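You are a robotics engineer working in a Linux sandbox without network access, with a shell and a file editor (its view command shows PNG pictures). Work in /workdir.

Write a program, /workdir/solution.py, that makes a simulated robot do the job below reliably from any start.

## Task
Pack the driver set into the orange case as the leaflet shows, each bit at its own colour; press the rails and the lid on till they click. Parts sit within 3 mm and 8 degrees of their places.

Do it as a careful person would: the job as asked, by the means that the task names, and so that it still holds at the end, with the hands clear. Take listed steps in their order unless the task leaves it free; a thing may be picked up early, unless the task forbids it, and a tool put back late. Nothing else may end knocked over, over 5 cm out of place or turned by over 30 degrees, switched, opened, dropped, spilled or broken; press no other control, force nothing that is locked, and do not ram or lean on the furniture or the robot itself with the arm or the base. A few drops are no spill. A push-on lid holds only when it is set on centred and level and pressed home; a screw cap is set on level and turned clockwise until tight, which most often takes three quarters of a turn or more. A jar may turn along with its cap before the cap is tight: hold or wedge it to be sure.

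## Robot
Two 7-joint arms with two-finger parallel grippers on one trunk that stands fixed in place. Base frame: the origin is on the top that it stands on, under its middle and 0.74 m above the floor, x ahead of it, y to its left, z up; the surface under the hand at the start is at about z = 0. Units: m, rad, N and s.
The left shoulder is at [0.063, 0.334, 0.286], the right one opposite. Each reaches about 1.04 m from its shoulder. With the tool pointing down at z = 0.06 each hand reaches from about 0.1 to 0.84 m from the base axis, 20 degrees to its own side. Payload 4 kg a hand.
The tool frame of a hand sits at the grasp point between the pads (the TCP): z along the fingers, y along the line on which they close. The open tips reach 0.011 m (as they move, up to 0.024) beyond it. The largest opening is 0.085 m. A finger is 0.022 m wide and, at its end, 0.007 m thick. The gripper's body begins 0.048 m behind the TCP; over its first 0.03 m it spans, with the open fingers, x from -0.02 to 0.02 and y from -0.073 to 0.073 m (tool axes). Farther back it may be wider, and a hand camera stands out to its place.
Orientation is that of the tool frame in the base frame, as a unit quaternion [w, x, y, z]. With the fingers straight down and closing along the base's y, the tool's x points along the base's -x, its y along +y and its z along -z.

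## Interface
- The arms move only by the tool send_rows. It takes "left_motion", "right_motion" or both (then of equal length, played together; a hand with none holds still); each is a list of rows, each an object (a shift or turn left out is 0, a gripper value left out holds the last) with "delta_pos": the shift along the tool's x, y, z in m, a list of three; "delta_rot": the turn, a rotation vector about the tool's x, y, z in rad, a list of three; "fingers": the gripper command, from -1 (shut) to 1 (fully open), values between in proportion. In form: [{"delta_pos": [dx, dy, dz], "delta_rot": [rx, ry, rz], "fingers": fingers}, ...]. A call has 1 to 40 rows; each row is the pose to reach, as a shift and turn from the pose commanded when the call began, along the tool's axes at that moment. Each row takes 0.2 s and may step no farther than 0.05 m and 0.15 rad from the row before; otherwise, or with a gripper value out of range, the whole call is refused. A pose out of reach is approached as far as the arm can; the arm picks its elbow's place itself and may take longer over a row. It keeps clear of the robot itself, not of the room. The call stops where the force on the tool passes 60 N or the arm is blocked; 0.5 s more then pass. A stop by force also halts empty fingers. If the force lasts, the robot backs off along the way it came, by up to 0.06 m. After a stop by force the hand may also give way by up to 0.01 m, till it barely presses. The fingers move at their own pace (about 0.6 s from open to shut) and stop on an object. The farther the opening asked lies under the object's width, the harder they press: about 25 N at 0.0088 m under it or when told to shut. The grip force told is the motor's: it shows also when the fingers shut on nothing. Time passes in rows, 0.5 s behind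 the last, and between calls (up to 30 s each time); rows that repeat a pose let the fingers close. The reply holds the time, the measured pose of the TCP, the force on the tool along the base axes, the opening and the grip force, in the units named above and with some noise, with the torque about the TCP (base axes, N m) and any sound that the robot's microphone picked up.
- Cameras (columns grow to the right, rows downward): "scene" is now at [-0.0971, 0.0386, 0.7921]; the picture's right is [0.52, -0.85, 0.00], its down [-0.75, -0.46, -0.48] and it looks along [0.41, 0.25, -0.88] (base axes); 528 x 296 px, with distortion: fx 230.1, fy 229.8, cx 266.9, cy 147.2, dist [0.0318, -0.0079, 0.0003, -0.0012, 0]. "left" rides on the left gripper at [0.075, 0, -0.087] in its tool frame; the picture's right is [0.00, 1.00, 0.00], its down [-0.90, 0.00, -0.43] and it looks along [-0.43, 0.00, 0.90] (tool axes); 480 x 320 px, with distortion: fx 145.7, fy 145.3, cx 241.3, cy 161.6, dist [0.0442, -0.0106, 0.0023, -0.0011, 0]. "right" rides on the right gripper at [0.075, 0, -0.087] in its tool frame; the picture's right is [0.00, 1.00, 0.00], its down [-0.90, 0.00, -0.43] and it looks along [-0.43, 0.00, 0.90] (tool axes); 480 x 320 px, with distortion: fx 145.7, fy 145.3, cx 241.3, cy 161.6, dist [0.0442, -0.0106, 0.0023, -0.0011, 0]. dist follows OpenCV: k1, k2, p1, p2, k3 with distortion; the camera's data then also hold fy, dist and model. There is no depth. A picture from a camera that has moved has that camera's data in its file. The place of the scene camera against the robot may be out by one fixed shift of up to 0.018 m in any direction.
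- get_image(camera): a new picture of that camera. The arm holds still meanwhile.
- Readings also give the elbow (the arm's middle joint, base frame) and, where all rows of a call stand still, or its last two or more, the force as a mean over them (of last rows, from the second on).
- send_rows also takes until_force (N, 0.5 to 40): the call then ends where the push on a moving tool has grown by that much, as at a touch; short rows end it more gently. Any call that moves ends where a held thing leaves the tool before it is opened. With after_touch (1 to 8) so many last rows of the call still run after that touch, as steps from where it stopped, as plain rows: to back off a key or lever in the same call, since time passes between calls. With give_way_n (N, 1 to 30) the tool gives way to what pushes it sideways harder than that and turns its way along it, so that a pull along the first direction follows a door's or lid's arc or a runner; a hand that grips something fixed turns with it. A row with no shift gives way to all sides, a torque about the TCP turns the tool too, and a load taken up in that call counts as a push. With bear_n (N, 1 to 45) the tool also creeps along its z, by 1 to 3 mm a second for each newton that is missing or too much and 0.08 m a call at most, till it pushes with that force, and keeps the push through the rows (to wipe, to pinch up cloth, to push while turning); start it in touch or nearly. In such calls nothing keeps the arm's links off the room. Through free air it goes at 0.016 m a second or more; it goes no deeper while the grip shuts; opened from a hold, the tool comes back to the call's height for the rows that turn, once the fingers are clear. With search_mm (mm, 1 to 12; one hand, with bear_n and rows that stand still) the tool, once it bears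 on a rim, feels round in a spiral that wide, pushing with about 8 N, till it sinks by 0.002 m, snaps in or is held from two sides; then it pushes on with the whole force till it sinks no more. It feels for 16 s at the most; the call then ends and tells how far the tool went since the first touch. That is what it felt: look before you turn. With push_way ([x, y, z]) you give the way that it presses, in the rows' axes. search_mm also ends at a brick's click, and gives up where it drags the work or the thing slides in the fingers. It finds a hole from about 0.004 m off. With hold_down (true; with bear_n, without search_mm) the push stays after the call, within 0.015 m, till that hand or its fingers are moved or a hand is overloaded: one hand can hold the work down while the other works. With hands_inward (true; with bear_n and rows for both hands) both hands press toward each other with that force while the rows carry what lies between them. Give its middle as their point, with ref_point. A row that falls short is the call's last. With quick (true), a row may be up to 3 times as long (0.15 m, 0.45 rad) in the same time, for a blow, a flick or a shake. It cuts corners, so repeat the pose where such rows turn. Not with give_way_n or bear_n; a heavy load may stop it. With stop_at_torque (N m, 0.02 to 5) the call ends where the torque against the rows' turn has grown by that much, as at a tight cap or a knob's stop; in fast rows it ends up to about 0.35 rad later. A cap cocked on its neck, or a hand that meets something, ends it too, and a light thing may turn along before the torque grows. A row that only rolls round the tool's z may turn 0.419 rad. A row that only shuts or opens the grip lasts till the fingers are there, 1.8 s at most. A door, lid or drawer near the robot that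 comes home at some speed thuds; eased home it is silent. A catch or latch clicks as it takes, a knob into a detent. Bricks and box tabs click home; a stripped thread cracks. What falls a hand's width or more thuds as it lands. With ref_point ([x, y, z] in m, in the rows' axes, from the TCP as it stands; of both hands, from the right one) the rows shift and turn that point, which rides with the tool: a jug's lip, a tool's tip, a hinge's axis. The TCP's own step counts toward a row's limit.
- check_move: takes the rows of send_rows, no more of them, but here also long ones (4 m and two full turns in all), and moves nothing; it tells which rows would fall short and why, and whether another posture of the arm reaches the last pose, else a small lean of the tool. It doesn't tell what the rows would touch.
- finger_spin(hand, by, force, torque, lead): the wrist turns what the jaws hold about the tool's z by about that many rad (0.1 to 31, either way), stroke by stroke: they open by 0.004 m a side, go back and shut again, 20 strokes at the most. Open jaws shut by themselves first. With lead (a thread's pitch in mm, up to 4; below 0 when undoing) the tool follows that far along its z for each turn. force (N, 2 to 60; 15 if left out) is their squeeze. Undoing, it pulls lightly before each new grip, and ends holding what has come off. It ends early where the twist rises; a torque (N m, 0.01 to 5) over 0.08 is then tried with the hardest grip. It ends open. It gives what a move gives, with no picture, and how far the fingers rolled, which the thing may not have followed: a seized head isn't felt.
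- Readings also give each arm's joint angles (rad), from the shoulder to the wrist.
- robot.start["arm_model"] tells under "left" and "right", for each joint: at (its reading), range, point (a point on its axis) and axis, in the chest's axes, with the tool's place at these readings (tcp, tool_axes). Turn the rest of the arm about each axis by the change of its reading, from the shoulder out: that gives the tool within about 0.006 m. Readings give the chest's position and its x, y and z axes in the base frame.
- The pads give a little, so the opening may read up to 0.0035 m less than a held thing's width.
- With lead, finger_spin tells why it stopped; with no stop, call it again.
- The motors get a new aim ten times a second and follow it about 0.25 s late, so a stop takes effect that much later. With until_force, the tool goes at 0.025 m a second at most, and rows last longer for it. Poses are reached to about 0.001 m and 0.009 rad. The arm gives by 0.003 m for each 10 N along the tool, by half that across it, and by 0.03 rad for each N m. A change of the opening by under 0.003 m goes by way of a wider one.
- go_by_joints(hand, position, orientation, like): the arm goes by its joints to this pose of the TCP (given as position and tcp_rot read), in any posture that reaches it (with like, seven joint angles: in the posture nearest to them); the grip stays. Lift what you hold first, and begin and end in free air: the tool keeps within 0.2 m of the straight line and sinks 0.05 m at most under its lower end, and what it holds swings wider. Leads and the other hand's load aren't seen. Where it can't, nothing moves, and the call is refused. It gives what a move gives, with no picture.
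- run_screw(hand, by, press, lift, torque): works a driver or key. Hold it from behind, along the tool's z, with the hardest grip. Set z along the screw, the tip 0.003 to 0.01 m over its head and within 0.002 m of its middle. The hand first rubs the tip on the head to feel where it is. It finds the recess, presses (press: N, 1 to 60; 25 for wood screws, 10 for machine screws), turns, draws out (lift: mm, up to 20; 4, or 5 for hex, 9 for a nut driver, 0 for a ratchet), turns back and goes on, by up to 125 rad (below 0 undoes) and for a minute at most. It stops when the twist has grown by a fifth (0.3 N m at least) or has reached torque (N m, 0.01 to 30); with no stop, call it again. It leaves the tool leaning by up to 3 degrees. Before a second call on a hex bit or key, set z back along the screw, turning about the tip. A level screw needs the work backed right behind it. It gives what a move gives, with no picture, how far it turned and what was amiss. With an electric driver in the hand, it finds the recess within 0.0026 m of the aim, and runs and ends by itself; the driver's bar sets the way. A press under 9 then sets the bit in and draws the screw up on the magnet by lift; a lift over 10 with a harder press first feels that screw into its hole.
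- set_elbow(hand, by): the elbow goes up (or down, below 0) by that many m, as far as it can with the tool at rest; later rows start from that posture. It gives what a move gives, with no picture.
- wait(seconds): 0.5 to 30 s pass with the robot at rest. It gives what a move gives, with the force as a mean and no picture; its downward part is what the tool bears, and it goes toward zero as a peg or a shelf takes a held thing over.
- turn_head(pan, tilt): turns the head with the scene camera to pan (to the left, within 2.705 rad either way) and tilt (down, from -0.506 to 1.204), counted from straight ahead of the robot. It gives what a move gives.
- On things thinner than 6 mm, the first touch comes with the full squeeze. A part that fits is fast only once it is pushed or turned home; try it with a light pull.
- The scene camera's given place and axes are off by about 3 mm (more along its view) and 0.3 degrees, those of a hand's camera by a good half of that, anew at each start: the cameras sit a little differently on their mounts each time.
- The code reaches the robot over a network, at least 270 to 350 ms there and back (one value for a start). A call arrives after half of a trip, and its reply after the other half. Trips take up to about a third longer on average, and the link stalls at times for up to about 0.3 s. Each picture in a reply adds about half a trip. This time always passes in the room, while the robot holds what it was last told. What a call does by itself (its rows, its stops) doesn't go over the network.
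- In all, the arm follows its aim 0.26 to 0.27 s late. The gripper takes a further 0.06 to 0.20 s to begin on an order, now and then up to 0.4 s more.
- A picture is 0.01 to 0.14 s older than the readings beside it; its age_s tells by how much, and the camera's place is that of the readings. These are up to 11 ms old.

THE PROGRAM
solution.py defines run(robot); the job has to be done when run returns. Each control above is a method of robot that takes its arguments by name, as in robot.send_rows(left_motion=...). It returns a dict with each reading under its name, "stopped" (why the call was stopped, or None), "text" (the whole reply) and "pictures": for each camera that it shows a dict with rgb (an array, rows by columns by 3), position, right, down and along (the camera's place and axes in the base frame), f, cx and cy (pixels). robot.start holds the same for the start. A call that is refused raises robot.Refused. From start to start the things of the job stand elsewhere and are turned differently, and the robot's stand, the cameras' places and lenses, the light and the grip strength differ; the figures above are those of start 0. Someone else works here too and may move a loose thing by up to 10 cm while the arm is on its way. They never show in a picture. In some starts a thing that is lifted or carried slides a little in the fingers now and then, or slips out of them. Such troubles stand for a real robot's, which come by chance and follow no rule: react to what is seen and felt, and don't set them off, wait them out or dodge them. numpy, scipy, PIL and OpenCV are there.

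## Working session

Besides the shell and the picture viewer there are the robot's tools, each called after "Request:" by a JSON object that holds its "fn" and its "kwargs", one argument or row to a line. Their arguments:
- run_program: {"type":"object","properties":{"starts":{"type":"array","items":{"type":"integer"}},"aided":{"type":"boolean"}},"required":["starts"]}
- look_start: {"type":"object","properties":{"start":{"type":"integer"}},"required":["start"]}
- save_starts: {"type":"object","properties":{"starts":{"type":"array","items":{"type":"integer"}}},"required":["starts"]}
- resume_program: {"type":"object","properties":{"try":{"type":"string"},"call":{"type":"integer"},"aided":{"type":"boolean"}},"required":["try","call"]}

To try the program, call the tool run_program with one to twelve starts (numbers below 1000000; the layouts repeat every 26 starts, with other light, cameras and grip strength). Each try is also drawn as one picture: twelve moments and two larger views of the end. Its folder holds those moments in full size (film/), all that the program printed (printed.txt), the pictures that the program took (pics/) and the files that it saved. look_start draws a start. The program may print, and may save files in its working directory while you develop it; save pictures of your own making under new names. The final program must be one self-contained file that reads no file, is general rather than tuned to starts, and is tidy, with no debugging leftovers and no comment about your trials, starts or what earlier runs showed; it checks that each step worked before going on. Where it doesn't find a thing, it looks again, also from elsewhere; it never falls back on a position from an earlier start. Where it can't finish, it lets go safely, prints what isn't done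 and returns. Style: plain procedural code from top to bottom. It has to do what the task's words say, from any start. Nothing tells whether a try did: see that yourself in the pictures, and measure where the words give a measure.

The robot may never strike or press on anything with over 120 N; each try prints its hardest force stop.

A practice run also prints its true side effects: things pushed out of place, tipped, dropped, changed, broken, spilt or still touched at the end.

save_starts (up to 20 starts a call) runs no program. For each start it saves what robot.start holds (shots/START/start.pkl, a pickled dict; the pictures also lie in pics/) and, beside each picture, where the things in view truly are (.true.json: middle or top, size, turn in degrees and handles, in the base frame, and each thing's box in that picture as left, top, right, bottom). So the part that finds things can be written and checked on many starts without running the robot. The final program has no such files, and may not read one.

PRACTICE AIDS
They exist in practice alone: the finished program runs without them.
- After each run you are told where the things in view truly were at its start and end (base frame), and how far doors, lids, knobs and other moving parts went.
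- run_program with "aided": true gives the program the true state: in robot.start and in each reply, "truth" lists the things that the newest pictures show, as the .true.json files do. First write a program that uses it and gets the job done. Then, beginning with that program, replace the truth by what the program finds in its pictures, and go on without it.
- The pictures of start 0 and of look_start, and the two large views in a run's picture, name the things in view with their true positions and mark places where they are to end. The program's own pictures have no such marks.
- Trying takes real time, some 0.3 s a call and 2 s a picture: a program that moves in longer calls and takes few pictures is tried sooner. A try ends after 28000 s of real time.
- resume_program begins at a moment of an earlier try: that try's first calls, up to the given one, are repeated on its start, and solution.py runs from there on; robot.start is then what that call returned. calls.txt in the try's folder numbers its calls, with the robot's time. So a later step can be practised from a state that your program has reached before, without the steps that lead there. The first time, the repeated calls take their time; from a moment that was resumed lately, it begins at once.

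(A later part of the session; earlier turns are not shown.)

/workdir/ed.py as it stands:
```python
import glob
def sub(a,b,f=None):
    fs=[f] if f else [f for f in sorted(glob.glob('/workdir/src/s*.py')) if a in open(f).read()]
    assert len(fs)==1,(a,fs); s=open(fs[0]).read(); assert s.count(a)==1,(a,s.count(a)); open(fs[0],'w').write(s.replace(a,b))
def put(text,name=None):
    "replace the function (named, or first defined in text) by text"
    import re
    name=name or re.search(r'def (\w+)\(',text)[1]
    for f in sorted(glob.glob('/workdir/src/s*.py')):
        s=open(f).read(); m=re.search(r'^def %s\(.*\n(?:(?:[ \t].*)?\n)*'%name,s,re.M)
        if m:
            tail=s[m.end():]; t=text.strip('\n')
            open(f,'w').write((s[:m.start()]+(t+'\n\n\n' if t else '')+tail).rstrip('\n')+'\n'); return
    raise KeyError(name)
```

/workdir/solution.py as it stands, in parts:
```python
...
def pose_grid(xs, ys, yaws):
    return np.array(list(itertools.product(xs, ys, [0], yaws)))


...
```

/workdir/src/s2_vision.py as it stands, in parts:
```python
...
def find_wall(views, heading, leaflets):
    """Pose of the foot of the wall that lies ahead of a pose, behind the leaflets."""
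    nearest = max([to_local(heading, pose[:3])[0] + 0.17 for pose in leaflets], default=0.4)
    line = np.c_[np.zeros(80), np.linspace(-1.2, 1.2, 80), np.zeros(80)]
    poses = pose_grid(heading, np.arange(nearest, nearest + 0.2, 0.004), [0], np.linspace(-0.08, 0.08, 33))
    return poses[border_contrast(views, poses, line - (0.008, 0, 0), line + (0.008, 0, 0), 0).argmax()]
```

```bash
cd /workdir && cat src/s5_plan.py src/s6_job.py; cat harness.py; cat t60.py
```

```text
# ---------------------------------------------------------------- planning a grip

# part: (its width in the fingers, height of the fingertips over its foot, places along it to hold it, best first)
GRIPS = {"long rail": (0.02, 0.0115, (0, -0.02, 0.02, -0.036, 0.036, -0.046)),
         "short rail": (0.02, 0.0115, (0, -0.016, 0.016, -0.026, 0.024)),
         "ratchet": (0.0135, 0.006, (0, 0.02, -0.02, 0.04, 0.054, -0.05)),
         "driver": (0.025, 0.0045, (-0.012, -0.03, 0.005, -0.045)),
         "extension": (0.013, 0.013, (0, -0.006, 0.006)), "lid": (0.016, 0.074, (0,)),
         **{name: (outer / 1000, 0.012 if outer < 22 else 0.015, (0, -0.006, 0.006))
            for name, (_, outer) in SOCKETS.items()},
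         **dict.fromkeys(BIT_COLOURS, (0.012, 0.014, (0, -0.006, 0.006)))}
RATCHET_HEAD = 0.0245  # its width
PITCHES = (0, 0.15, -0.15, 0.3, -0.3, 0.45, -0.45, 0.6, -0.6, 0.78, -0.78, 0.96, -0.96)
WIDE, NARROW = 0.012, 0.0045  # how much wider than a part the fingers open
HANDOVER_GAP = 0.034  # their opening where the two hands meet


def compose(outer, inner):
    """Frames are (position, axes)."""
    return outer[0] + outer[1] @ inner[0], outer[1] @ inner[1]


def invert(frame):
    return -frame[0] @ frame[1], frame[1].T


def part_frame(name, pose, rest):
    return compose((pose[:3], about_z(pose[3])), rest_frame(name, rest))


def grip_frame(name, rest, sink, rise, aside, yaw, pitch):
    """The tool in the part's own frame, with the fingertips' lowest corner up to `sink` under the spot they hold."""
    resting, axes = rest_frame(name, rest), tool_axes(yaw, pitch)
    spot = (resting[0] + resting[1] @ (0, 0, GRIPS[name][1] + 0.008)) * (np.cos(yaw) ** 2, 0, 1)
    corner, middle = np.array([0.011 * np.sign(pitch), 0, TCP_TO_TIP]), np.array([0, 0, TCP_TO_TIP - 0.008])
    share = min(1, min(sink, spot[2] - 0.0015) / (axes[2] @ (middle - corner)))
    spot += about_z(yaw % np.pi) @ (aside, 0, rise)
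    return compose(invert(resting), (spot - axes @ (corner + share * (middle - corner)), axes))


def grips_for(name, purpose):
    """The ways to hold a part as it rests, for packing, turning or moving it, as (awkwardness, pitch, grip)."""
    rest, sink = known["rests"][name], 0.016 if purpose != "packing" and known["poses"][name][2] == 0 else 0.008
    rises, asides, quarters = (0,), GRIPS[name][2][:1], (0, 2)
    if purpose == "moving":
        rises, asides, quarters = (0, 0.003, 0.008), GRIPS[name][2], range(0, 4, 1 if rest == "tipped" else 2)
    return [(400 * rise + 25 * abs(aside - asides[0]) + quarter % 2, pitch,
             grip_frame(name, rest, sink, rise, aside, quarter * np.pi / 2, pitch))
            for rise, pitch, aside, quarter in itertools.product(rises, PITCHES, asides, quarters)
            if rise < 0.005 or quarter % 2]


def is_overturned_ratchet(name):
    return name == "ratchet" and known["rests"][name] != "upright"


def width_in(name, grip):
    """A part's width between the fingers: its length if they hold it by its ends."""
    if name == "ratchet" and (grip[0] + TCP_TO_TIP * grip[1][:, 2])[0] < -0.038:
        return RATCHET_HEAD
    by_its_ends = abs(grip[1][2, 1]) > 0.5 or is_overturned_ratchet(name)  # which may lie on an edge
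    return corners_of(SHAPES[name][:4])[:, 2].max() if by_its_ends else GRIPS[name][0]


def filling(name):
    """Points that fill the box round a part."""
    corners = corners_of(SHAPES[name])
    lines = [np.linspace(low, high, 2 + int((high - low) / 0.03)) for low, high in zip(corners.min(0), corners.max(0))]
    return np.array(list(itertools.product(*lines)))


def load_balls(name, grip):
    """A held part as balls in the tool frame."""
    points = (filling(name) - grip[0]) @ grip[1]
    return np.c_[points, np.zeros(len(points))]


def turns_of(pose, count):
    return [pose + (0, 0, 0, 2 * np.pi * step / count) for step in range(count)]


def station(name, hand, grip, pose, rest, spare, beside, boxes):
    """How the hand holds a part at that pose, clear of what is beside it, and hovers above it; None if it cannot."""
    position, axes = compose(part_frame(name, pose, rest), grip)
    joints = joints_for(hand, position, axes) if axes[2, 2] < -0.5 else None
    if joints is None:
        return None
    opening = width_in(name, grip) + spare
    balls, load = hand_balls(opening), load_balls(name, grip)
    points = position + load[:, :3] @ axes.T
    loaded = np.vstack([balls, load[distances(beside, points) > 0.002]])
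    embraced = points[:, 2].max() - position[2] - TCP_TO_TIP * axes[2, 2]
    room, hovers = clearance(beside, position, axes, balls), []
    for lift in (0.04, 0.06, 0.08, 0.1):
        hover = position + lift * UP
        if room < 0 or joints_for(hand, hover, axes) is None or clearance(beside, hover, axes, balls) < 0:
            break
        hovers.append((min(clearance(boxes, hover, axes, loaded), lift - embraced + 0.01, 0.024) - 0.05 * lift, lift))
    if not hovers:
        return None
    room = min(room, max(hovers)[0], forearm_room(hand, joints, boxes) - 0.005)
    if room < 0:
        return None
    failures = sum(hand == arm and np.linalg.norm(position - point) < 0.03 and np.trace(axes.T @ frame) > 2.8
                   for arm, point, frame in known["failures"])
    cost = 2 * np.arccos(min(-axes[2, 2], 1)) + 60 * max(0.015 - room, 0) + failures
    return {"pose": pose, "rest": rest, "position": position, "axes": axes, "joints": joints, "opening": opening,
            "hover": position + max(hovers)[1] * UP, "cost": cost}


def plan_move(name, pose, purpose, goals, goal_rest, beside_goal):
    """The cheapest hand and grip that take a part to one of the goals, as (hand, grip, source, target), or None."""
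    rest, boxes = known["rests"][name], obstacles(name)
    starts = [(at, rest) for at in turns_of(pose, 24 if is_round(name) and rest != "tipped" else 1)]
    if purpose == "moving" and rest == "upright" and not is_round(name):
        starts += [(pose, "leaning left"), (pose, "leaning right")]
    beside = obstacles(name, "block", "case") if pose[2] > 0.005 else boxes
    best, least = None, np.inf
    for spare, (awkward, pitch, grip), hand in itertools.product((WIDE, NARROW), grips_for(name, purpose), known["arms"]):
        awkward += 2 * (spare == NARROW)
        if awkward + 2 * abs(pitch) >= least:
            continue
        sources = [station(name, hand, grip, *start, spare, beside, boxes) for start in starts]
        targets = [station(name, hand, grip, at, goal_rest, NARROW, beside_goal, boxes) for at in goals if any(sources)]
        for source, target in itertools.product(filter(None, sources), filter(None, targets)):
            cost = awkward + source["cost"] + target["cost"] + effort(hand, source["joints"])
            cost += 0.05 * abs(source["joints"] - target["joints"]).max()
            if cost < least:
                best, least = (hand, grip, source, target), cost
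    return best


def plan_packing(name):
    """A plan that takes a part straight to its place, or None.

    A long part that is off the bench may lie askew, and a slanted grip will do only where the place asks for it.
    """
    pose, beside, boxes = known["poses"][name], obstacles(name, "case", *known["packed"]), obstacles(name)
    if known["rests"][name] != "upright" or pose[2] > 0 and not is_round(name):
        return None
    goals = turns_of(place_of(name, known["poses"]["case"]), 2 if is_round(name) or name == "lid" else 1)
    plan = plan_move(name, pose, "packing", goals, "upright", beside)
    slant = plan and np.arccos(min(-plan[3]["axes"][2, 2], 1))
    steeper = (station(name, hand, grip, goal, "upright", NARROW, beside, boxes) for goal in goals
               for hand in known["arms"] for _, pitch, grip in grips_for(name, "packing") if abs(pitch) < slant - 0.1)
    return None if plan and slant > 0.35 and any(steeper) else plan


def free_places(name, hands):
    """Poses at which the bench has most room for a part, well within reach of one of these hands."""
    spots = to_world(known["bench"], raster(*SPARE, 0.01, 0.02).reshape(-1, 3))
    reach = np.min([np.linalg.norm((spots - SHOULDERS[hand])[:, :2], axis=1) for hand in hands], 0)
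    spots = spots[(reach < 0.62) & (spots[:, 0] > 0.24)]
    boxes, points = obstacles(name), filling(name)
    room = np.minimum(distances(boxes, spots), np.linalg.norm(points[:, :2], axis=1).max() + 0.06)
    merit = room - 0.03 * np.linalg.norm(spots - (0.35, 0, 0), axis=1)
    places = []
    while len(places) < 48 and merit.max() > 0:
        spot = spots[merit.argmax()]
        places += [pose for pose in turns_of(np.r_[spot[:2], 0, 0], 12)
                   if distances(boxes, to_world(pose, points)).min() > 0.015]
        merit[np.linalg.norm(spots - spot, axis=1) < 0.1] = 0
    return places


def plan_staging(name):
    """A plan that sets a part down in a free place: a quarter turn nearer to upright, or where it can be turned."""
    pose, rest, boxes, goals = known["poses"][name], known["rests"][name], obstacles(name), free_places(name, known["arms"])
    if rest == "upright" or pose[2] > 0 or name == "ratchet":
        return plan_move(name, pose, "moving", goals, rest, boxes)
    turning = "turning", goals, "upright" if rest == "tipped" else "tipped", boxes
    return (plan_move(name, pose, *turning)
            or plan_move(name, pose, "moving", [goal for goal in goals if plan_move(name, goal, *turning)], rest, boxes))


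def drawn_back(position, axes):
    return position - 0.07 * axes[:, 2], axes


def plan_handover(name, giver, grip):
    """How the other hand takes a held part over in the air to lay it down upright, or None.

    Gives both tools' poses at their meeting, the new grip and its station at a free place.
    """
    taker, boxes, balls = other_hand(giver), obstacles(name), hand_balls(HANDOVER_GAP)
    places = free_places(name, [taker])
    for ahead, aside, yaw, roll, heading in itertools.product(
            (0.36, 0.28), GRIPS[name][2][3::-1], (0, np.pi), np.arange(8) * np.pi / 4, (0, np.pi)):
        part = np.array([ahead, 0, 0.24]), Rotation.from_euler("xz", (roll, heading)).as_matrix()
        new_grip = grip_frame(name, "upright", 0.008, -0.003, aside, yaw, 0)
        meeting = {giver: compose(part, grip), taker: compose(part, new_grip)}
        if all(joints_for(hand, *pose) is not None and clearance(boxes, *pose, balls) > 0.02
               for hand in meeting for pose in (meeting[hand], drawn_back(*meeting[hand]))):
            apart = clearance(stacked(ball_boxes(*meeting[giver], balls)), *meeting[taker], balls) > 0.005
            stops = [station(name, taker, new_grip, goal, "upright", NARROW, boxes, boxes)
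                     for goal in places if apart]
            if any(stops):
                return meeting, new_grip, min(filter(None, stops), key=lambda stop: stop["cost"])
    return None


# ---------------------------------------------------------------- handling a part

SEATED = 0.6  # a part is in once it has sunk by this share of its pocket's depth
BEVEL = 0.0014  # how far a part sinks beside a pocket that it only just misses
LONGEST_SLIDE = 0.016  # a part that has slid farther down in the fingers is taken up anew
TRIES = 12  # at one part, before the others have their turn


def holds(hand):
    """Whether the part is still in the fingers; if not, it is to be sought along the way that the hand came."""
    name = known["held"]
    if name and reading(hand, "gripper_width") < 0.004:
        print(f"The {name} has slipped out of the fingers.")
        known.update(held=None, load=np.zeros((0, 4)))
        known["strayed"][name] = (2 * reading(hand, "position") + known["poses"][name][:3]) / 3
        glide(hand, reading(hand, "position") + 0.03 * UP, opening=LOOKING_GAP)
    return known["held"] is not None


def let_go(hand, stop):
    glide(hand, opening=stop["opening"])
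    known.update(held=None, load=np.zeros((0, 4)))
    glide(hand, np.r_[known["aims"][hand][0][:2], stop["hover"][2]], step=0.01)


def give_up_on(hand, stop):
    known["failures"].append((hand, stop["position"], stop["axes"]))


def mistaken_socket(name, width):
    """If the socket in the fingers has the width of another loose one, swap their names and tell so."""
    for other in SOCKETS if name in SOCKETS and name not in known["strayed"] else ():
        if other != name and abs(width - GRIPS[other][0]) < 0.001 and other not in known["packed"]:
            there = known["poses"].get(other), known["rests"].get(other)
            remember(other, known["poses"].pop(name), known["rests"][name])
            if there[0] is not None:
                remember(name, *there)
            return True
    return False


def still_there(name, view):
    """Check, if the view shows it, that nobody has moved a part. A place doubted once and seen again is trusted."""
    pose = known["poses"][name]
    if not project(view, pose[:3])[1] or view["eye"][2] < 1.5 * corners_of(shape_of(name))[:, 2].max():
        return True
    seen, margin = measure(name, [view], pose, known["rests"][name])
    if margin > -0.4 * LEAST_MATCH[name] and np.hypot(*(seen - pose)[:2]) < 0.005:
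        return True
    doubted, known["doubted"] = known["doubted"], pose
    return doubted is not None and np.hypot(*(doubted - pose)[:2]) < 0.003


def pick(name, hand, grip, source):
    """Take a part up; gives the tool's frame in the part as it came about, or None."""
    if not travel(hand, source["hover"], source["axes"]):
        return give_up_on(hand, source)
    glide(hand, opening=source["opening"])
    if not still_there(name, snap(hand)):
        return None
    glide(hand, source["position"], step=0.005, until_force=4)
    if np.linalg.norm(reading(hand, "position") - source["position"]) > 0.003:
        glide(hand, source["hover"])
        return give_up_on(hand, source)
    glide(hand, opening=0)
    felt = reading(hand, "gripper_width")
    if mistaken_socket(name, felt) or abs(felt - width_in(name, grip)) > 0.0035:
        let_go(hand, source)
        return give_up_on(hand, source)
    miss = (reading(hand, "position") - source["position"]) @ source["axes"]
    grip = compose(grip, (miss * (1, 0, 1), np.eye(3)))
    known.update(held=name, load=load_balls(name, grip))
    glide(hand, source["hover"], step=0.01)
    known["caught"].discard(name)
    return grip


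def lower(hand, position, axes=None):
    """Go down until something is touched, at most to just under the position; gives the position reached."""
    glide(hand, position - 0.003 * UP, axes, step=0.002, until_force=3)
    return reading(hand, "position")


def likeliest_pocket(seat, axes, touches):
    """Where the pocket is, given these touches on its rim: the nearer they were, the deeper into its bevel."""
    shifts = raster((-0.005, -0.005), (0.0051, 0.0051), 0, 0.0002)
    belief = (1 + ((shifts @ axes / (0.001, 0.0007, 0.001)) ** 2).sum(-1)) ** -2
    top = max(touch[2] for touch in touches)
    for touch in touches:
< truncated lines 293-338 >
...["arms"] for _, _, grip in grips_for(name, "packing")]
    for hand, stop in sorted((option for option in options if option[1]), key=lambda option: option[1]["cost"]):
        if travel(hand, stop["hover"], stop["axes"]):
            glide(hand, opening=0)
            lower(hand, stop["position"])
            press_home(name, hand)
            glide(hand, stop["hover"], step=0.01)
            break
    return name in known["caught"]


def track_case(view):
    """Follow the small shifts of the case; tells whether it is still about where it was."""
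    pose, margin = measure("case", [view], known["poses"]["case"])
    if margin > -0.15:
        remember("case", pose)
    return margin > -0.15


def count_as_packed(name):
    known["packed"].append(name)
    known["strayed"].pop(name, None)
    remember("case", known["poses"]["case"])


def insert(name, hand, grip, target):
    """Put the held part, which hovers over its place, into the case; if that fails it is lifted again."""
    turn = target["pose"][3] - known["poses"]["case"][3]
    if not track_case(snap(hand)):
        return
    seat, axes = compose(part_frame(name, place_of(name, known["poses"]["case"]) + (0, 0, 0, turn), "upright"), grip)
    glide(hand, np.r_[seat[:2], target["hover"][2] - 0.005], axes)
    depth = PLACES[name][4] / 1000
    short = max(depth - GRIPS[name][1], 0)  # by this much the fingertips meet the foam before the part is down
    done = holds(hand) and feel_into_pocket(name, hand, seat + short * UP, axes, depth - short)
    if done and (name not in CATCHES or press_home(name, hand)):
        let_go(hand, target)
        count_as_packed(name)
    elif holds(hand):
        glide(hand, np.r_[known["aims"][hand][0][:2], target["hover"][2]], step=0.01)


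def set_down(name, hand, grip, stop):
    """Stand the held part, which hovers over a free place, on what is under it."""
    position, axes = compose(part_frame(name, stop["pose"], stop["rest"]), grip)
    lower(hand, position - 0.005 * UP, axes)
    if holds(hand):
        remember(name, stop["pose"], stop["rest"])
        known["strayed"][name] = stop["pose"][:3]
        let_go(hand, stop)


def carry(hand, stop):
    arrived = holds(hand) and travel(hand, stop["hover"], stop["axes"])
    return holds(hand) and arrived


def hand_over(name, giver, meeting):
    """Pass the held part to the other hand; tells whether that has it. The empty hand gets out of the way."""
    taker, balls = other_hand(giver), np.vstack([hand_balls(HANDOVER_GAP), known["load"]])
    glide(taker, opening=HANDOVER_GAP)
    if not (holds(giver) and travel(giver, *meeting[giver]) and holds(giver)
            and route(taker, *drawn_back(*meeting[taker]), ball_boxes(*meeting[giver], balls))):
        return False
    glide(taker, meeting[taker][0], step=0.005, until_force=4)
    glide(taker, opening=0)
    taken = abs(reading(taker, "gripper_width") - GRIPS[name][0]) < 0.005
    empty = giver if taken else taker
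    glide(empty, opening=HANDOVER_GAP)
    glide(empty, *drawn_back(*meeting[empty]), step=0.01)
    park(empty, ball_boxes(*meeting[other_hand(empty)], balls))
    return taken


def try_packing(name):
    """One try at a part: into its place if it can be held for that, else to a spot where it can.

    Tells whether there was a way to try.
    """
    direct = plan_packing(name)
    plan = direct or plan_staging(name)
    if not plan:
        return False
    hand, grip, source, target = plan
    grip = pick(name, hand, grip, source)
    handover = grip and is_overturned_ratchet(name) and len(known["arms"]) == 2 and plan_handover(name, hand, grip)
    if handover and hand_over(name, hand, handover[0]):
        hand, (_, grip, target), source = other_hand(hand), handover, handover[2]
        known["load"] = load_balls(name, grip)
    if grip and carry(hand, target):
        (insert if direct else set_down)(name, hand, grip, target)
    if holds(hand):
        give_up_on(hand, target)
        if carry(hand, source):
            set_down(name, hand, grip, source)
        elif holds(hand):
            here = reading(hand, "position")
            known["strayed"][name] = lower(hand, here * (1, 1, 0))
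            let_go(hand, {**source, "hover": here})
        locate("case")
    return True


# ---------------------------------------------------------------- the job


def has_fallen_home(name):
    """Whether a part has come to rest in its own place. The lid has to be caught there; a rail is pressed later."""
    offset = known["poses"][name] - place_of(name, known["poses"]["case"])
    turn = 0 if is_round(name) else wrap(2 * offset[3]) / 2 if name == "lid" else wrap(offset[3])
    there = known["rests"][name] == "upright" and np.linalg.norm(offset[:3]) < 0.002 and abs(turn) < 0.05
    return there and (name != "lid" or name in known["caught"])


def missing_parts():
    """The packed parts that three views of the case in a row miss in their places."""
    glide(known["hand"], opening=LOOKING_GAP)
    missing = list(known["packed"])
    for aside in (0, 0.06, -0.06):
        view = close_look("case", to_world(known["poses"]["case"], (0, aside, 0)))
        if view and aside == 0:
            known["case_view"] = view
        if not view or not track_case(view):
            return []
        missing = [name for name in missing if shows_packed(name, view) < 0.03]
        if not missing:
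            break
    return missing


def count_as_loose(name):
    print(f"The {name} is not in its place.")
    known["packed"].remove(name)
    known["strayed"][name] = known["poses"][name][:3]


def review():
    """Check what has been packed: by sight while the case is open, and the catches by what was heard."""
    if "lid" in known["packed"]:
        if "lid" not in known["caught"]:
            count_as_loose("lid")
        return
    for name in missing_parts():
        count_as_loose(name)
    for name, (_, colours) in RAILS.items():
        sprung = name in known["packed"] and name not in known["caught"]
        if sprung and not press_rail(name) and not set(colours) & set(known["packed"]):
            count_as_loose(name)


def pack(name):
    """Find a part and try to pack it; tells whether there was a way to try."""
    if not ("case" in known["poses"] or locate("case")) or not locate(name):
        known["unfound"].append(name)
        return False
    if has_fallen_home(name):
        count_as_packed(name)
    elif not try_packing(name):
        return False
    if name in known["packed"]:
        review()
    return True


def is_due(name):
    needed = PLACES if name == "lid" else [PLACES[name][0]]
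    return name not in known["packed"] and all(part in (*known["packed"], "case", name) for part in needed)


def pack_all():
    tries = dict.fromkeys(PLACES, 0)
    while "lid" not in known["packed"] and known["bumps"] < MOST_BUMPS:
        due = [name for name in PLACES if is_due(name) and tries[name] < 2 * TRIES]
        if not due:
            break
        name = min(due, key=lambda part: tries[part] // TRIES)
        tries[name] += 1 if pack(name) else TRIES // 2


def run(robot):
    known.update(robot=robot, readings=dict(robot.start), arms=list(SHOULDERS), hand="left", held=None, bumps=0,
                 load=np.zeros((0, 4)), clutter=[], poses={}, rests={}, packed=[], strayed={}, failures=[],
                 caught=set(), doubted=None, case_view=None, hues={}, unfound=[],
                 mounts={hand: np.zeros(6) for hand in SHOULDERS}, biases={hand: [] for hand in SHOULDERS})
    known["aims"] = {hand: tool_pose(hand) for hand in SHOULDERS}
    if explore():
        pack_all()
    for hand in SHOULDERS:
        park(hand)
    left = [name for name in PLACES if name not in (known["caught"] if name in CATCHES else known["packed"])]
    print("Not done: " + ", ".join(left) + "." if left else "The set is packed and the lid is on.")

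# ======== dev harness
import pickle as _pk, time as _tm, traceback as _tb, sys as _sys, copy as _cp
_LIMIT=2600; _LOG=[]; _T={}; _TAG=['']; _STATES={}
_NM={'orange driver case':'case','eight millimetre socket':'socket 8','ten millimetre socket':'socket 10','twelve millimetre socket':'socket 12','fourteen millimetre socket':'socket 14','seventeen millimetre socket':'socket 17','extension bar':'extension','teal bit driver':'driver','long bit rail':'long rail','short bit rail':'short rail','clear case lid':'lid','long beech block':'block'}
def _nm(n): return _NM.get(n,n.replace(' collar bit',''))
def _tp(t): return np.array([*t['centre'][:2],t['foot_top_z'][0],np.radians(t['yaw'])])
def _stack(): return '>'.join(f.name for f in _tb.extract_stack()[:-2] if f.name[0] not in '_<' and f.filename==_stack.__code__.co_filename and f.name not in('run','pack_all','pack','try_packing','route','swing','snap','close_look'))
def _state(): return _cp.deepcopy({k:v for k,v in known.items() if k not in('robot','readings','biases','surveyed','case_view','hues')}|{'readings':{k:v for k,v in known['readings'].items() if k not in('pictures','truth','text')}})
class _Spy:
    def __init__(s,r):
        s.r=r; s.start=r.start; s.Refused=r.Refused; s.n=0; s.aided='truth' in r.start; s.last=None
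        for t in r.start.get('truth',[]): _T[_nm(t['name'])]=t
    def __getattr__(s,k):
        def _call(**kw):
            if s.aided and k=='get_image' and kw['camera']!='scene' and s.last!=kw['camera']:
                if s.last is None: s.r.turn_head(pan=0,tilt=-0.5); s.r.get_image(camera='scene'); s.r.turn_head(pan=0.4,tilt=1.0); s.n+=3
                s.r.get_image(camera='left' if kw['camera']=='right' else 'right'); s.n+=1; s.last=kw['camera']
            if known['readings']['clock']>_LIMIT: raise TimeoutError('dev limit')
            try: r=getattr(s.r,k)(**kw)
            except s.Refused as e:
                print('#',_stack(),'REFUSED',k,str(e)[:200],np.round(kw.get('position',0),3)); raise
            s.n+=1
            if k=='get_image':
                s.truth={_nm(t['name']):t for t in r.pop('truth',[])}; _T.update(s.truth); s.pic=dict(r['pictures'][kw['camera']]); 'heard' in r.get('text','') and print('IMAGE TEXT',r['text'][:300])
            elif k!='check_move':
                r.pop('truth',None); h=kw.get('hand') or ('left' if 'left_motion' in kw else 'right')
                ex=[l.replace('the force on the tool changed by as much as was asked','touch').split('; the commanded')[0][:140] for l in r['text'].split('\n') if l and not l.startswith(('clock','left_','right_','chest','head','left joints','right joints'))]
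                print('#',s.n,_stack(),h[0],r['clock'],r[h+'_position'],r[h+'_ft_force'],r[h+'_gripper_width'],' | '.join(ex))
            return r
        return _call
def _wrap(name,after):
    f=globals()[name]
    def _g(*a,**k):
        r=f(*a,**k); after(r,*a,**k); return r
    globals()[name]=_g
def _snap(v,camera):
    s=known['robot']; p=s.pic; p.update({k:v[k] for k in('eye','axes','tool') if k in v},tag=_TAG[0],stack=_stack(),hand=camera,truth=s.truth,call=s.n,state=_state()); _LOG.append(0); f=open('out.pkl','ab'); _pk.dump(p,f); f.close(); v['truth']=s.truth; v['no']=len(_LOG)-1
    print('#',s.n,_stack(),'pic',len(_LOG)-1)
def _measure(r,name,view,pose,rest='upright'):
    view=view[0]
    if 'likeliest' in _stack(): return
    t=view['truth'].get(name); e=''
    if t: d=r[0]-_tp(t); e='err %.1f %.1f %.1f %.1f tilt %d'%(*(1000*d[:3]),np.degrees(wrap(d[3]))*(not is_round(name)),t['tilt'])
    print('M',_stack(),'|',name,'|',rest,'pic',view['no'],'score %.2f shift %.1f'%(r[1]+LEAST_MATCH[name],1000*np.hypot(*(r[0]-pose)[:2])),e)
def _plan(r,name):
    print('PLAN',name,r and (r[0],'pitch',[round(float(np.arcsin(-s['axes'][2,0])),2) for s in r[2:]],'cost',[round(float(s['cost']),2) for s in r[2:]],'lift',[round(float((s['hover']-s['position'])[2]),2) for s in r[2:]],r[2]['pose'],r[3]['pose'],r[2]['rest'],r[3]['rest']))
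def _result(name):
    t=_T.get(name); c=_T.get('case')
    if not(t and c): return ''
    d=to_local(place_of(name,_tp(c)),_tp(t)[:3])*1000
    return '%.1f %.1f %.1f yaw %d tilt %d'%(*d,(not is_round(name))*((t['yaw']-c['yaw']+90)%360-90),t['tilt'])
def _pack(r,name): (not r or name in known['packed']) and print('PACK',name,'|',r,_result(name),'clicks',len(known['caught']),'t',known['readings']['clock'],'call',known['robot'].n)
def _lr(r,name,views,spot):
    t=([v['truth'][name] for v in views if name in v['truth']] or [None])[-1]; e=''
    if r[2] and t: c=corners_of(shape_of(name,r[2])); e='err %.1f %.1f %.1f tilt %d'%(*(1000*(to_world(r[1],(c.min(0)+c.max(0))/2)-t['centre'])),t['tilt'])
    print('M examine |',name,'|',r[2],len(views),'pic',views[0]['no'],'margin %.2f'%r[0],r[1],e)
_wrap('likeliest_rest',_lr); _wrap('newcomers',lambda r,n,a,b: print('M new',np.round(r,3)[...,:2].tolist(),n in b['truth'] and b['truth'][n]['centre']))
_wrap('shows_packed',lambda r,n,v: r<0.08 and print('M shows',n,round(r,2),'pic',v['no']))
_wrap('snap',_snap); _wrap('measure',_measure); _wrap('plan_packing',_plan); _wrap('plan_staging',_plan); _wrap('pack',_pack)
_wrap('calibrate',lambda r,h,v: print('CAL',h,r,known['mounts'][h]*1000))
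_wrap('explore',lambda r: print('EXPLORED',r,'missing',set(SHAPES)-set(known['poses']),'off',{n:round(1000*float(np.hypot(*(p-_tp(_T[n]))[:2]))) for n,p in known['poses'].items() if n in _T and np.hypot(*(p-_tp(_T[n]))[:2])>0.004},'clutter',[np.r_[b[0][:2],2*b[2]].round(2).tolist() for b in known['clutter']]))
_run=run
def run(robot):
    np.set_printoptions(precision=4,suppress=True,linewidth=200); t=_tm.time(); c=_tm.process_time()
    try: _run(_Spy(robot))
    except Exception: _tb.print_exc(file=_sys.stdout)
    finally:
        print('FINAL',{n:_result(n) for n in PLACES}); print('real',round(_tm.time()-t),'cpu',round(_tm.process_time()-c),'MB',__import__('resource').getrusage(0).ru_maxrss//1024); print(' '*3000)
from dev import *
def job(run):
    H=np.zeros((50,50)); k=int(run.split('start')[1])%26
    if run.startswith('024'): L=pickle.load(open(f'runs/{run}/out.pkl','rb')); V=[make_view(p,'scene',H) for p,_ in L[2:4]]; c=pickle.load(open(f'tmp/T{k}.pkl','rb'))['case']
    else:
        f=open(f'runs/{run}/out.pkl','rb'); L=[pickle.load(f) for _ in range(2)]; V=[make_view(p,'scene',H) for p in L]; c=L[1]['truth'].get('case') or L[0]['truth']['case']
    h=find_heading(make_view(pickle.load(open(f'shots/{k}/start.pkl','rb'))['pictures']['scene'],'scene',np.zeros((50,50))))
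    known.update(arms=list(SHOULDERS),readings={'left_position':[0,0,0],'right_position':[0,0,0]},poses={},packed=[])
    lf=find_leaflets(V,h); w=known['bench']=map_room(V,h,lf); g=guesses('case',V,(-0.7,-1.1),(-0.1,1.1),4)
    return '%s n%d d%.3f y%.1f e%.0f %.2f/%.2f'%(run[9:],len(lf),w[:3]@about_z(w[3])[:,0],np.degrees(w[3]),1000*np.hypot(*(g[0][1]-tp(c))[:2]),g[0][0],g[1][0] if g[1:] else 0)
print(' | '.join(pmap(job,[d.split('/')[1] for d in sorted(glob.glob('runs/02[1-4]*/out.pkl')) if '177' not in d and '179' not in d])))
```

```bash
cd /workdir && export OMP_NUM_THREADS=1 && python - <<'E'
from ed import *
sub("""    poses = pose_grid(heading, np.arange(nearest, nearest + 0.2, 0.004), [0], np.linspace(-0.08, 0.08, 33))""","""    poses = pose_grid(heading, np.arange(nearest, nearest + 0.2, 0.004), [0], [0])""")
E
cat src/s*.py harness.py > solution.py && python -c "import solution" && python -m pyflakes solution.py 2>/dev/null | head; timeout 500 python t60.py
```

```text
105 n2 d0.737 y-0.3 e12 0.69/0.43 | 108 n2 d0.684 y-0.3 e8 0.64/0.41 | 110 n2 d0.739 y0.6 e6 0.65/0.39 | 111 n2 d0.750 y-0.3 e15 0.69/0.43 | 117 n2 d0.699 y-0.3 e13 0.74/0.48 | 119 n2 d0.685 y0.6 e13 0.72/0.45 | 130 n2 d0.765 y-0.3 e22 0.65/0.37 | 132 n2 d0.750 y-0.3 e13 0.70/0.44 | 133 n2 d0.743 y-0.3 e7 0.66/0.42 | 138 n2 d0.747 y-0.3 e12 0.59/0.36 | 139 n2 d0.733 y-0.3 e11 0.67/0.41 | 144 n2 d0.747 y0.6 e9 0.64/0.41 | 146 n2 d0.745 y-0.3 e12 0.69/0.42 | 149 n2 d0.742 y-0.3 e7 0.66/0.42 | 130 n2 d0.765 y-0.3 e22 0.65/0.37 | 146 n2 d0.746 y-0.3 e12 0.69/0.42 | 160 n2 d0.691 y-0.3 e13 0.72/0.48 | 176 n2 d0.752 y0.6 e16 0.71/0.45 | 178 n2 d0.742 y-0.3 e6 0.70/0.43 | 181 n2 d0.744 y-0.3 e12 0.71/0.45 | 21 n1 d0.470 y-44.1 e6 0.50/0.31 | 23 n2 d0.692 y-43.3 e20 0.62/0.31
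```

Request:
{"fn": "run_program", "kwargs": {
  "starts": [47,49,73,75],
  "aided": true
}}

```text
start 47: the program ran to its end; ended at 795 s after 333 calls; force stops 0; side effects: none; picture: runs/025_start47/film.png
truly, at the start (base frame, m): orange driver case middle [0.675, 0.631, 0.01], turned 146.0 degrees; red collar bit middle [0.595, 0.276, 0.033], turned -135.0 degrees; orange collar bit middle [0.65, 0.331, 0.033], turned -135.0 degrees; yellow collar bit middle [0.558, 0.24, 0.033], turned -135.0 degrees; blue collar bit middle [0.632, 0.313, 0.033], turned -135.0 degrees; purple collar bit middle [0.576, 0.258, 0.033], turned -135.0 degrees; white collar bit middle [0.668, 0.35, 0.033], turned -135.0 degrees; pink collar bit middle [0.613, 0.295, 0.033], turned -135.0 degrees; eight millimetre socket middle [0.476, 0.367, 0.014], turned -128.0 degrees; ten millimetre socket middle [0.343, 0.286, 0.014], turned -12.0 degrees; twelve millimetre socket middle [0.394, 0.388, 0.014], turned -97.0 degrees; fourteen millimetre socket middle [0.434, 0.329, 0.014], turned 162.0 degrees; seventeen millimetre socket middle [0.837, 0.498, 0.014], turned 3.0 degrees; extension bar middle [0.426, 0.433, 0.027], turned -158.0 degrees; ratchet middle [0.595, 0.465, 0.012], turned 84.0 degrees; teal bit driver middle [0.526, 0.585, 0.011], turned 121.0 degrees
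truly, at the end (base frame, m): orange driver case middle [0.675, 0.631, 0.01], turned 146.0 degrees; red collar bit middle [0.595, 0.276, 0.033], turned -135.0 degrees; yellow collar bit middle [0.558, 0.239, 0.033], turned -135.0 degrees; blue collar bit middle [0.632, 0.313, 0.033], turned -135.0 degrees; purple collar bit middle [0.615, 0.607, 0.045], turned -34.0 degrees; white collar bit middle [0.598, 0.618, 0.045], turned -33.0 degrees; pink collar bit middle [0.582, 0.629, 0.045], turned -33.0 degrees; eight millimetre socket middle [0.728, 0.575, 0.024], turned -132.0 degrees; ten millimetre socket middle [0.707, 0.59, 0.024], turned -13.0 degrees; twelve millimetre socket middle [0.684, 0.605, 0.024], turned -57.0 degrees; fourteen millimetre socket middle [0.659, 0.623, 0.024], turned 160.0 degrees; seventeen millimetre socket middle [0.632, 0.641, 0.024], turned 102.0 degrees; extension bar middle [0.605, 0.659, 0.037], turned -162.0 degrees; ratchet middle [0.686, 0.647, 0.026], turned 146.0 degrees; teal bit driver middle [0.705, 0.673, 0.025], turned 146.0 degrees; long bit rail middle [0.754, 0.863, 0.011], turned 136.0 degrees

start 49: the program ran to its end; ended at 1257 s after 504 calls; force stops 0; side effects: none; picture: runs/025_start49/film.png
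truly, at the start (base frame, m): orange driver case middle [0.756, 0.523, 0.01], turned -135.0 degrees; red collar bit middle [0.605, 0.226, 0.033], turned -133.0 degrees; yellow collar bit middle [0.569, 0.188, 0.033], turned -133.0 degrees; purple collar bit middle [0.587, 0.207, 0.033], turned -133.0 degrees; pink collar bit middle [0.623, 0.245, 0.033], turned -133.0 degrees; eight millimetre socket middle [0.393, 0.367, 0.014], turned -78.0 degrees; ten millimetre socket middle [0.519, 0.577, 0.014], turned 76.0 degrees; twelve millimetre socket middle [0.754, 0.351, 0.014], turned -147.0 degrees; fourteen millimetre socket middle [0.394, 0.208, 0.014], turned 174.0 degrees; seventeen millimetre socket middle [0.552, 0.281, 0.014], turned 96.0 degrees; extension bar middle [0.437, 0.401, 0.027], turned -165.0 degrees; ratchet middle [0.617, 0.584, 0.012], turned -160.0 degrees; teal bit driver middle [0.56, 0.402, 0.011], turned -150.0 degrees; long bit rail middle [0.673, 0.744, 0.011], turned -141.0 degrees; short bit rail middle [0.527, 0.506, 0.011], turned -159.0 degrees; clear case lid middle [0.901, 0.717, 0.046], turned -133.0 degrees
truly, at the end (base frame, m): orange driver case middle [0.756, 0.523, 0.01], turned -135.0 degrees; red collar bit middle [0.848, 0.539, 0.045], turned -134.0 degrees; orange collar bit middle [0.834, 0.525, 0.045], turned -136.0 degrees; yellow collar bit middle [0.819, 0.51, 0.045], turned -136.0 degrees; green collar bit middle [0.805, 0.497, 0.045], turned 44.0 degrees; blue collar bit middle [0.791, 0.483, 0.045], turned -135.0 degrees; purple collar bit middle [0.769, 0.459, 0.045], turned -137.0 degrees; white collar bit middle [0.753, 0.446, 0.045], turned -150.0 degrees; pink collar bit middle [0.74, 0.432, 0.045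], turned -150.0 degrees; twelve millimetre socket middle [0.783, 0.528, 0.024], turned -172.0 degrees; fourteen millimetre socket middle [0.762, 0.506, 0.024], turned -157.0 degrees; seventeen millimetre socket middle [0.738, 0.483, 0.024], turned 44.0 degrees; extension bar middle [0.714, 0.46, 0.037], turned 166.0 degrees; ratchet middle [0.743, 0.537, 0.026], turned -135.0 degrees; teal bit driver middle [0.721, 0.562, 0.025], turned -135.0 degrees; long bit rail middle [0.819, 0.51, 0.021], turned -136.0 degrees

start 73: the program ran to its end; ended at 2602 s after 893 calls; force stops 0; side effects: kit socket is still touched; picture: runs/025_start73/film.png
truly, at the start (base frame, m): orange driver case middle [0.675, 0.631, 0.01], turned 146.0 degrees; red collar bit middle [0.595, 0.276, 0.033], turned -135.0 degrees; yellow collar bit middle [0.558, 0.24, 0.033], turned -135.0 degrees; green collar bit middle [0.687, 0.368, 0.033], turned -135.0 degrees; purple collar bit middle [0.576, 0.258, 0.033], turned -135.0 degrees; eight millimetre socket middle [0.476, 0.367, 0.014], turned -128.0 degrees; ten millimetre socket middle [0.343, 0.286, 0.014], turned -12.0 degrees; twelve millimetre socket middle [0.394, 0.388, 0.014], turned -97.0 degrees; fourteen millimetre socket middle [0.434, 0.329, 0.014], turned 162.0 degrees; seventeen millimetre socket middle [0.837, 0.498, 0.014], turned 3.0 degrees; extension bar middle [0.426, 0.433, 0.027], turned -158.0 degrees; ratchet middle [0.595, 0.465, 0.012], turned 84.0 degrees; teal bit driver middle [0.526, 0.585, 0.011], turned 121.0 degrees; long bit rail middle [0.754, 0.863, 0.011], turned 136.0 degrees; short bit rail middle [0.625, 0.108, 0.011], turned -48.0 degrees; clear case lid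 middle [0.903, 0.727, 0.046], turned -141.0 degrees
truly, at the end (base frame, m): orange driver case middle [0.67, 0.669, 0.01], turned 151.0 degrees; red collar bit middle [0.595, 0.276, 0.033], turned -135.0 degrees; orange collar bit middle [0.65, 0.331, 0.033], turned -135.0 degrees; yellow collar bit middle [0.558, 0.24, 0.033], turned -135.0 degrees; green collar bit middle [0.687, 0.368, 0.033], turned -135.0 degrees; blue collar bit middle [0.632, 0.313, 0.033], turned -135.0 degrees; purple collar bit middle [0.576, 0.258, 0.033], turned -135.0 degrees; white collar bit middle [0.668, 0.35, 0.033], turned -135.0 degrees; pink collar bit middle [0.613, 0.295, 0.033], turned -135.0 degrees; eight millimetre socket middle [0.728, 0.618, 0.024], turned -41.0 degrees; ten millimetre socket middle [0.651, 0.658, 0.024], turned 104.0 degrees; twelve millimetre socket middle [0.681, 0.643, 0.024], turned -130.0 degrees; fourteen millimetre socket middle [0.656, 0.658, 0.047], turned -79.0 degrees; seventeen millimetre socket middle [0.777, 0.619, 0.014], turned -5.0 degrees; extension bar middle [0.426, 0.433, 0.027], turned -158.0 degrees; ratchet middle [0.681, 0.672, 0.032], turned 149.0 degrees

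start 75: the program ran to its end; ended at 2601 s after 1108 calls; force stops 0; side effects: kit socket is still touched; picture: runs/025_start75/film.png
truly, at the start (base frame, m): orange driver case middle [0.756, 0.523, 0.01], turned -135.0 degrees; red collar bit middle [0.605, 0.226, 0.033], turned -133.0 degrees; orange collar bit middle [0.658, 0.283, 0.033], turned -133.0 degrees; yellow collar bit middle [0.569, 0.188, 0.033], turned -133.0 degrees; blue collar bit middle [0.64, 0.264, 0.033], turned -133.0 degrees; purple collar bit middle [0.587, 0.207, 0.033], turned -133.0 degrees; pink collar bit middle [0.623, 0.245, 0.033], turned -133.0 degrees; eight millimetre socket middle [0.393, 0.367, 0.014], turned -78.0 degrees; ten millimetre socket middle [0.519, 0.577, 0.014], turned 76.0 degrees; twelve millimetre socket middle [0.754, 0.351, 0.014], turned -147.0 degrees; fourteen millimetre socket middle [0.394, 0.208, 0.014], turned 174.0 degrees; seventeen millimetre socket middle [0.552, 0.281, 0.014], turned 96.0 degrees; extension bar middle [0.437, 0.401, 0.027], turned -165.0 degrees; ratchet middle [0.617, 0.584, 0.012], turned -160.0 degrees; teal bit driver middle [0.56, 0.402, 0.011], turned -150.0 degrees; long bit rail middle [0.673, 0.744, 0.011], turned -141.0 degrees
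truly, at the end (base frame, m): orange driver case middle [0.756, 0.523, 0.01], turned -135.0 degrees; yellow collar bit middle [0.569, 0.188, 0.033], turned -133.0 degrees; ten millimetre socket middle [0.778, 0.53, 0.026], turned -102.0 degrees; twelve millimetre socket middle [0.777, 0.531, 0.047], turned -147.0 degrees; fourteen millimetre socket middle [0.394, 0.208, 0.014], turned 174.0 degrees; seventeen millimetre socket middle [0.552, 0.281, 0.014], turned 96.0 degrees; extension bar middle [0.437, 0.401, 0.027], turned -165.0 degrees; ratchet middle [0.743, 0.537, 0.026], turned -135.0 degrees; teal bit driver middle [0.721, 0.562, 0.025], turned -135.0 degrees; long bit rail middle [0.819, 0.51, 0.021], turned -135.0 degrees; short bit rail middle [0.754, 0.446, 0.021], turned -135.0 degrees; clear case lid middle [0.901, 0.717, 0.046], turned -133.0 degrees; leaflet middle [0.883, 0.287, 0.133], turned -138.0 degrees; long beech block middle [0.631, 0.254, 0.009], turned -133.0 degrees; long torch body middle [0.202, -0.038, 0.066], turned -135.0 degrees; leaflet middle [0.371, -0.207, 0.133], turned -135.0 degrees
```

```bash
cd /workdir && cat sm.sh; ./sm.sh 025 2>&1 | cut -c1-400; for s in 47 49 73 75; do echo == $s; grep -a "^CAL\|^EXPLORED\|^PACK\|^The \|^Not done" runs/025_start$s/printed.txt | cut -c1-200 | head -40; done
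```

```text
#!/bin/bash
# summary of runs: sm.sh 014
for d in /workdir/runs/$1*; do python - $d <<'P'
import sys,re
d=sys.argv[1]; L=open(d+'/printed.txt').read().split('\n'); out=[]; pecks=0; plans=0; notes=[]
for l in L:
    if l.startswith('EXPLORED'): out.append(re.sub(r' clutter.*','',l[9:]).replace('True missing set() ',''))
    elif l.startswith('CAL') and 'False' in l: out.append(l)
    elif l.startswith('PLAN') and 'None' not in l: plans+=1
    elif l.startswith('#'):
        if 'feel_into_pocket>lower' in l: pecks+=1
        if 'REFUSED' in l: notes.append('refused')
        for m in re.findall(r'heard: ([^|]*)',l):
            if m.strip()!='snap': notes.append(m.strip())
        if 'stopped' in l and 'touch' not in l and 'left the tool' not in l: notes.append('STOP@'+l.split()[1])
    elif l.startswith('PACK'):
        n,r=l[5:].split(' | '); f=r.split(); bad=f[0]!='True'
        if f[0]=='skipped': bad=False
        if f[1]!='clicks' and not(n=='lid' and f[3]=='-10.0'): bad|=max(abs(float(x)) for x in f[1:4])>2.2 or int(f[7])>4 or min(abs(int(f[5])),abs(int(f[5])-180) if n=='lid' else 99)>3
        if bad or pecks>1 or plans>1 or notes: out.append('%s%s%s%s%s'%(n,' !!'+r if bad else '',' pecks%d'%pecks if pecks>1 else '',' plans%d'%plans if plans>1 else '',' '+','.join(notes) if notes else ''))
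        pecks=plans=0; notes=[]
    elif l.startswith(('M ','CAL','PLAN','FINAL','D ','DROP','FELL')) or not l.strip(): pass
    elif 'slipped' in l: notes.append('SLIP')
    elif l.startswith('  '): pass
    else: out.append(l[:200])
print(d.split('_')[-1],' | '.join(out))
P
done
start47 off {'socket 17': 260} | long rail !!False 100.7 -290.5 -10.0 yaw -10 tilt 0 clicks 0 t 272.9 call 88 | long rail !!False 100.7 -290.5 -10.0 yaw -10 tilt 0 clicks 0 t 275.3 call 90 | extension plans2 | long rail !!False 100.7 -290.5 -10.0 yaw -10 tilt 0 clicks 1 t 787.0 call 329 | long rail !!False 100.7 -290.5 -10.0 yaw -10 tilt 0 clicks 1 t 788.7 call 331 | Not done: long rail, red, oran
start49 off {} | short rail !!True -1.6 -1.0 60.0 yaw 0 tilt 0 clicks 2 t 328.6 call 113 | socket 8 plans2 | orange pecks8 | yellow pecks3 | blue pecks3 | lid plans4 | The set is packed and the lid is on. | real 1534 cpu 136 MB 727
start73 off {} | long rail !!False 100.7 -290.5 -10.0 yaw -10 tilt 0 clicks 0 t 268.7 call 83 | long rail !!False 100.7 -290.5 -10.0 yaw -10 tilt 0 clicks 0 t 270.4 call 85 | driver plans13 SLIP | socket 8 pecks3 | socket 12 pecks6 plans14 SLIP,STOP@427,SLIP,SLIP | Traceback (most recent call last): | TimeoutError: dev limit | real 3027 cpu 495 MB 730
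start75 off {} | short rail !!True 0.6 -0.3 60.0 yaw 0 tilt 0 clicks 2 t 330.5 call 114 | socket 8 plans2 | Traceback (most recent call last): | TimeoutError: dev limit | real 2939 cpu 186 MB 727
== 47
CAL left True [ 2.1034 -0.3297  2.544  -1.2365  2.1174  1.4272]
EXPLORED True missing set() off {'socket 17': 260} clutter [[0.2, 0.05, 0.03, 0.03, 0.05], [0.25, 0.07, 0.02, 0.03, 0.04], [0.19, 0.14, 0.02, 0.02, 0.04], [0.29, 0.16, 0.05, 0.05, 0.09]]
PACK long rail | False 100.7 -290.5 -10.0 yaw -10 tilt 0 clicks 0 t 272.9 call 88
PACK long rail | False 100.7 -290.5 -10.0 yaw -10 tilt 0 clicks 0 t 275.3 call 90
PACK short rail | True 0.6 -0.2 0.0 yaw 0 tilt 0 clicks 1 t 320.5 call 110
PACK ratchet | True 0.7 0.1 0.0 yaw 0 tilt 0 clicks 1 t 355.5 call 127
PACK driver | True -0.4 0.4 0.0 yaw 0 tilt 0 clicks 1 t 390.9 call 145
PACK socket 8 | True 0.7 0.8 0.0 yaw 0 tilt 0 clicks 1 t 426.8 call 163
PACK socket 10 | True 0.5 0.1 0.0 yaw 0 tilt 0 clicks 1 t 466.8 call 181
PACK socket 12 | True -0.0 0.5 0.0 yaw 0 tilt 0 clicks 1 t 506.2 call 199
PACK socket 14 | True 0.8 -0.4 0.0 yaw 0 tilt 0 clicks 1 t 542.3 call 216
PACK socket 17 | True 0.2 -0.2 0.0 yaw 0 tilt 0 clicks 1 t 597.1 call 244
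PACK extension | True -0.3 -0.1 0.0 yaw 0 tilt 0 clicks 1 t 654.6 call 276
PACK purple | True 0.3 -0.6 0.0 yaw 0 tilt 0 clicks 1 t 696.1 call 293
PACK white | True 0.6 -0.2 0.0 yaw 0 tilt 0 clicks 1 t 738.5 call 310
PACK pink | True -0.0 -0.3 0.0 yaw 0 tilt 0 clicks 1 t 781.7 call 327
PACK long rail | False 100.7 -290.5 -10.0 yaw -10 tilt 0 clicks 1 t 787.0 call 329
PACK long rail | False 100.7 -290.5 -10.0 yaw -10 tilt 0 clicks 1 t 788.7 call 331
Not done: long rail, red, orange, yellow, green, blue, lid.
== 49
CAL left True [ 0.8161 -0.4579  0.6226 -0.3369  3.6271  2.9105]
EXPLORED True missing set() off {} clutter [[0.29, 0.03, 0.02, 0.03, 0.03], [0.33, 0.13, 0.05, 0.05, 0.09], [0.66, 0.6, 0.03, 0.02, 0.03]]
PACK long rail | True 1.1 -0.3 0.0 yaw -1 tilt 0 clicks 1 t 288.3 call 95
PACK short rail | True -1.6 -1.0 60.0 yaw 0 tilt 0 clicks 2 t 328.6 call 113
PACK ratchet | True -0.0 -0.8 0.0 yaw 0 tilt 0 clicks 2 t 362.4 call 130
PACK driver | True -1.8 -0.3 0.0 yaw 0 tilt 0 clicks 2 t 396.8 call 148
PACK socket 8 | True -0.4 -0.4 0.0 yaw 0 tilt 0 clicks 2 t 513.4 call 193
PACK socket 10 | True -0.2 0.3 0.0 yaw 0 tilt 0 clicks 2 t 554.9 call 211
PACK socket 12 | True -0.6 -0.4 0.0 yaw 0 tilt 0 clicks 2 t 592.3 call 228
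PACK socket 14 | True -0.2 0.3 0.0 yaw 0 tilt 0 clicks 2 t 634.9 call 246
PACK socket 17 | True 0.0 -0.4 0.0 yaw 0 tilt 0 clicks 2 t 673.2 call 263
PACK extension | True 0.2 -1.2 0.0 yaw 0 tilt 0 clicks 2 t 713.8 call 280
PACK red | True 0.1 -0.3 0.0 yaw 0 tilt 0 clicks 2 t 756.5 call 297
PACK orange | True -0.1 -0.3 0.0 yaw 0 tilt 0 clicks 2 t 820.6 call 329
PACK yellow | True 1.1 -0.3 0.0 yaw 0 tilt 0 clicks 2 t 873.8 call 351
PACK green | True 0.2 -1.0 0.0 yaw 0 tilt 0 clicks 2 t 921.9 call 368
PACK blue | True 0.0 -1.0 0.0 yaw 0 tilt 0 clicks 2 t 968.7 call 390
PACK purple | True 0.1 0.4 0.0 yaw 0 tilt 0 clicks 2 t 1008.2 call 408
PACK white | True 0.6 -1.7 0.0 yaw 0 tilt 0 clicks 2 t 1044.4 call 425
PACK pink | True -0.3 -1.0 0.0 yaw 0 tilt 0 clicks 2 t 1081.3 call 442
PACK lid | True 277.2 -124.5 -10.0 yaw 45 tilt 0 clicks 3 t 1247.0 call 502
The set is packed and the lid is on.
== 73
CAL left True [-0.9305  2.1549 -2.3199 -2.4247 -0.0569 -0.4643]
EXPLORED True missing set() off {} clutter [[0.29, 0.16, 0.04, 0.04, 0.09], [0.59, 0.43, 0.01, 0.03, 0.03]]
PACK long rail | False 100.7 -290.5 -10.0 yaw -10 tilt 0 clicks 0 t 268.7 call 83
PACK long rail | False 100.7 -290.5 -10.0 yaw -10 tilt 0 clicks 0 t 270.4 call 85
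PACK short rail | True 0.6 -0.2 0.0 yaw 0 tilt 0 clicks 1 t 314.3 call 104
The ratchet has slipped out of the fingers.
PACK driver | True -0.4 0.4 0.0 yaw 0 tilt 0 clicks 1 t 1121.9 call 323
PACK socket 8 | True -0.1 0.2 0.0 yaw 0 tilt 0 clicks 1 t 1162.9 call 346
The socket 10 has slipped out of the fingers.
The socket 10 has slipped out of the fingers.
The socket 10 has slipped out of the fingers.
PACK socket 12 | True 0.3 0.5 0.0 yaw 0 tilt 0 clicks 1 t 2355.2 call 768
== 75
CAL left True [ 0.6234 -0.7971 -5.2364 -5.1045 -0.2968 -2.1142]
EXPLORED True missing set() off {} clutter [[0.3, 0.04, 0.01, 0.03, 0.04], [0.32, 0.13, 0.05, 0.05, 0.09], [0.66, 0.6, 0.03, 0.02, 0.04]]
PACK long rail | True 1.1 -0.3 0.0 yaw 0 tilt 0 clicks 1 t 289.2 call 96
PACK short rail | True 0.6 -0.3 60.0 yaw 0 tilt 0 clicks 2 t 330.5 call 114
PACK ratchet | True 0.0 0.6 0.0 yaw 0 tilt 0 clicks 2 t 365.9 call 131
PACK driver | True -1.8 -0.3 0.0 yaw 0 tilt 0 clicks 2 t 400.4 call 149
PACK socket 8 | True -0.4 -0.4 0.0 yaw 0 tilt 0 clicks 2 t 518.0 call 194
The socket 10 has slipped out of the fingers.
The socket 10 has slipped out of the fingers.
```

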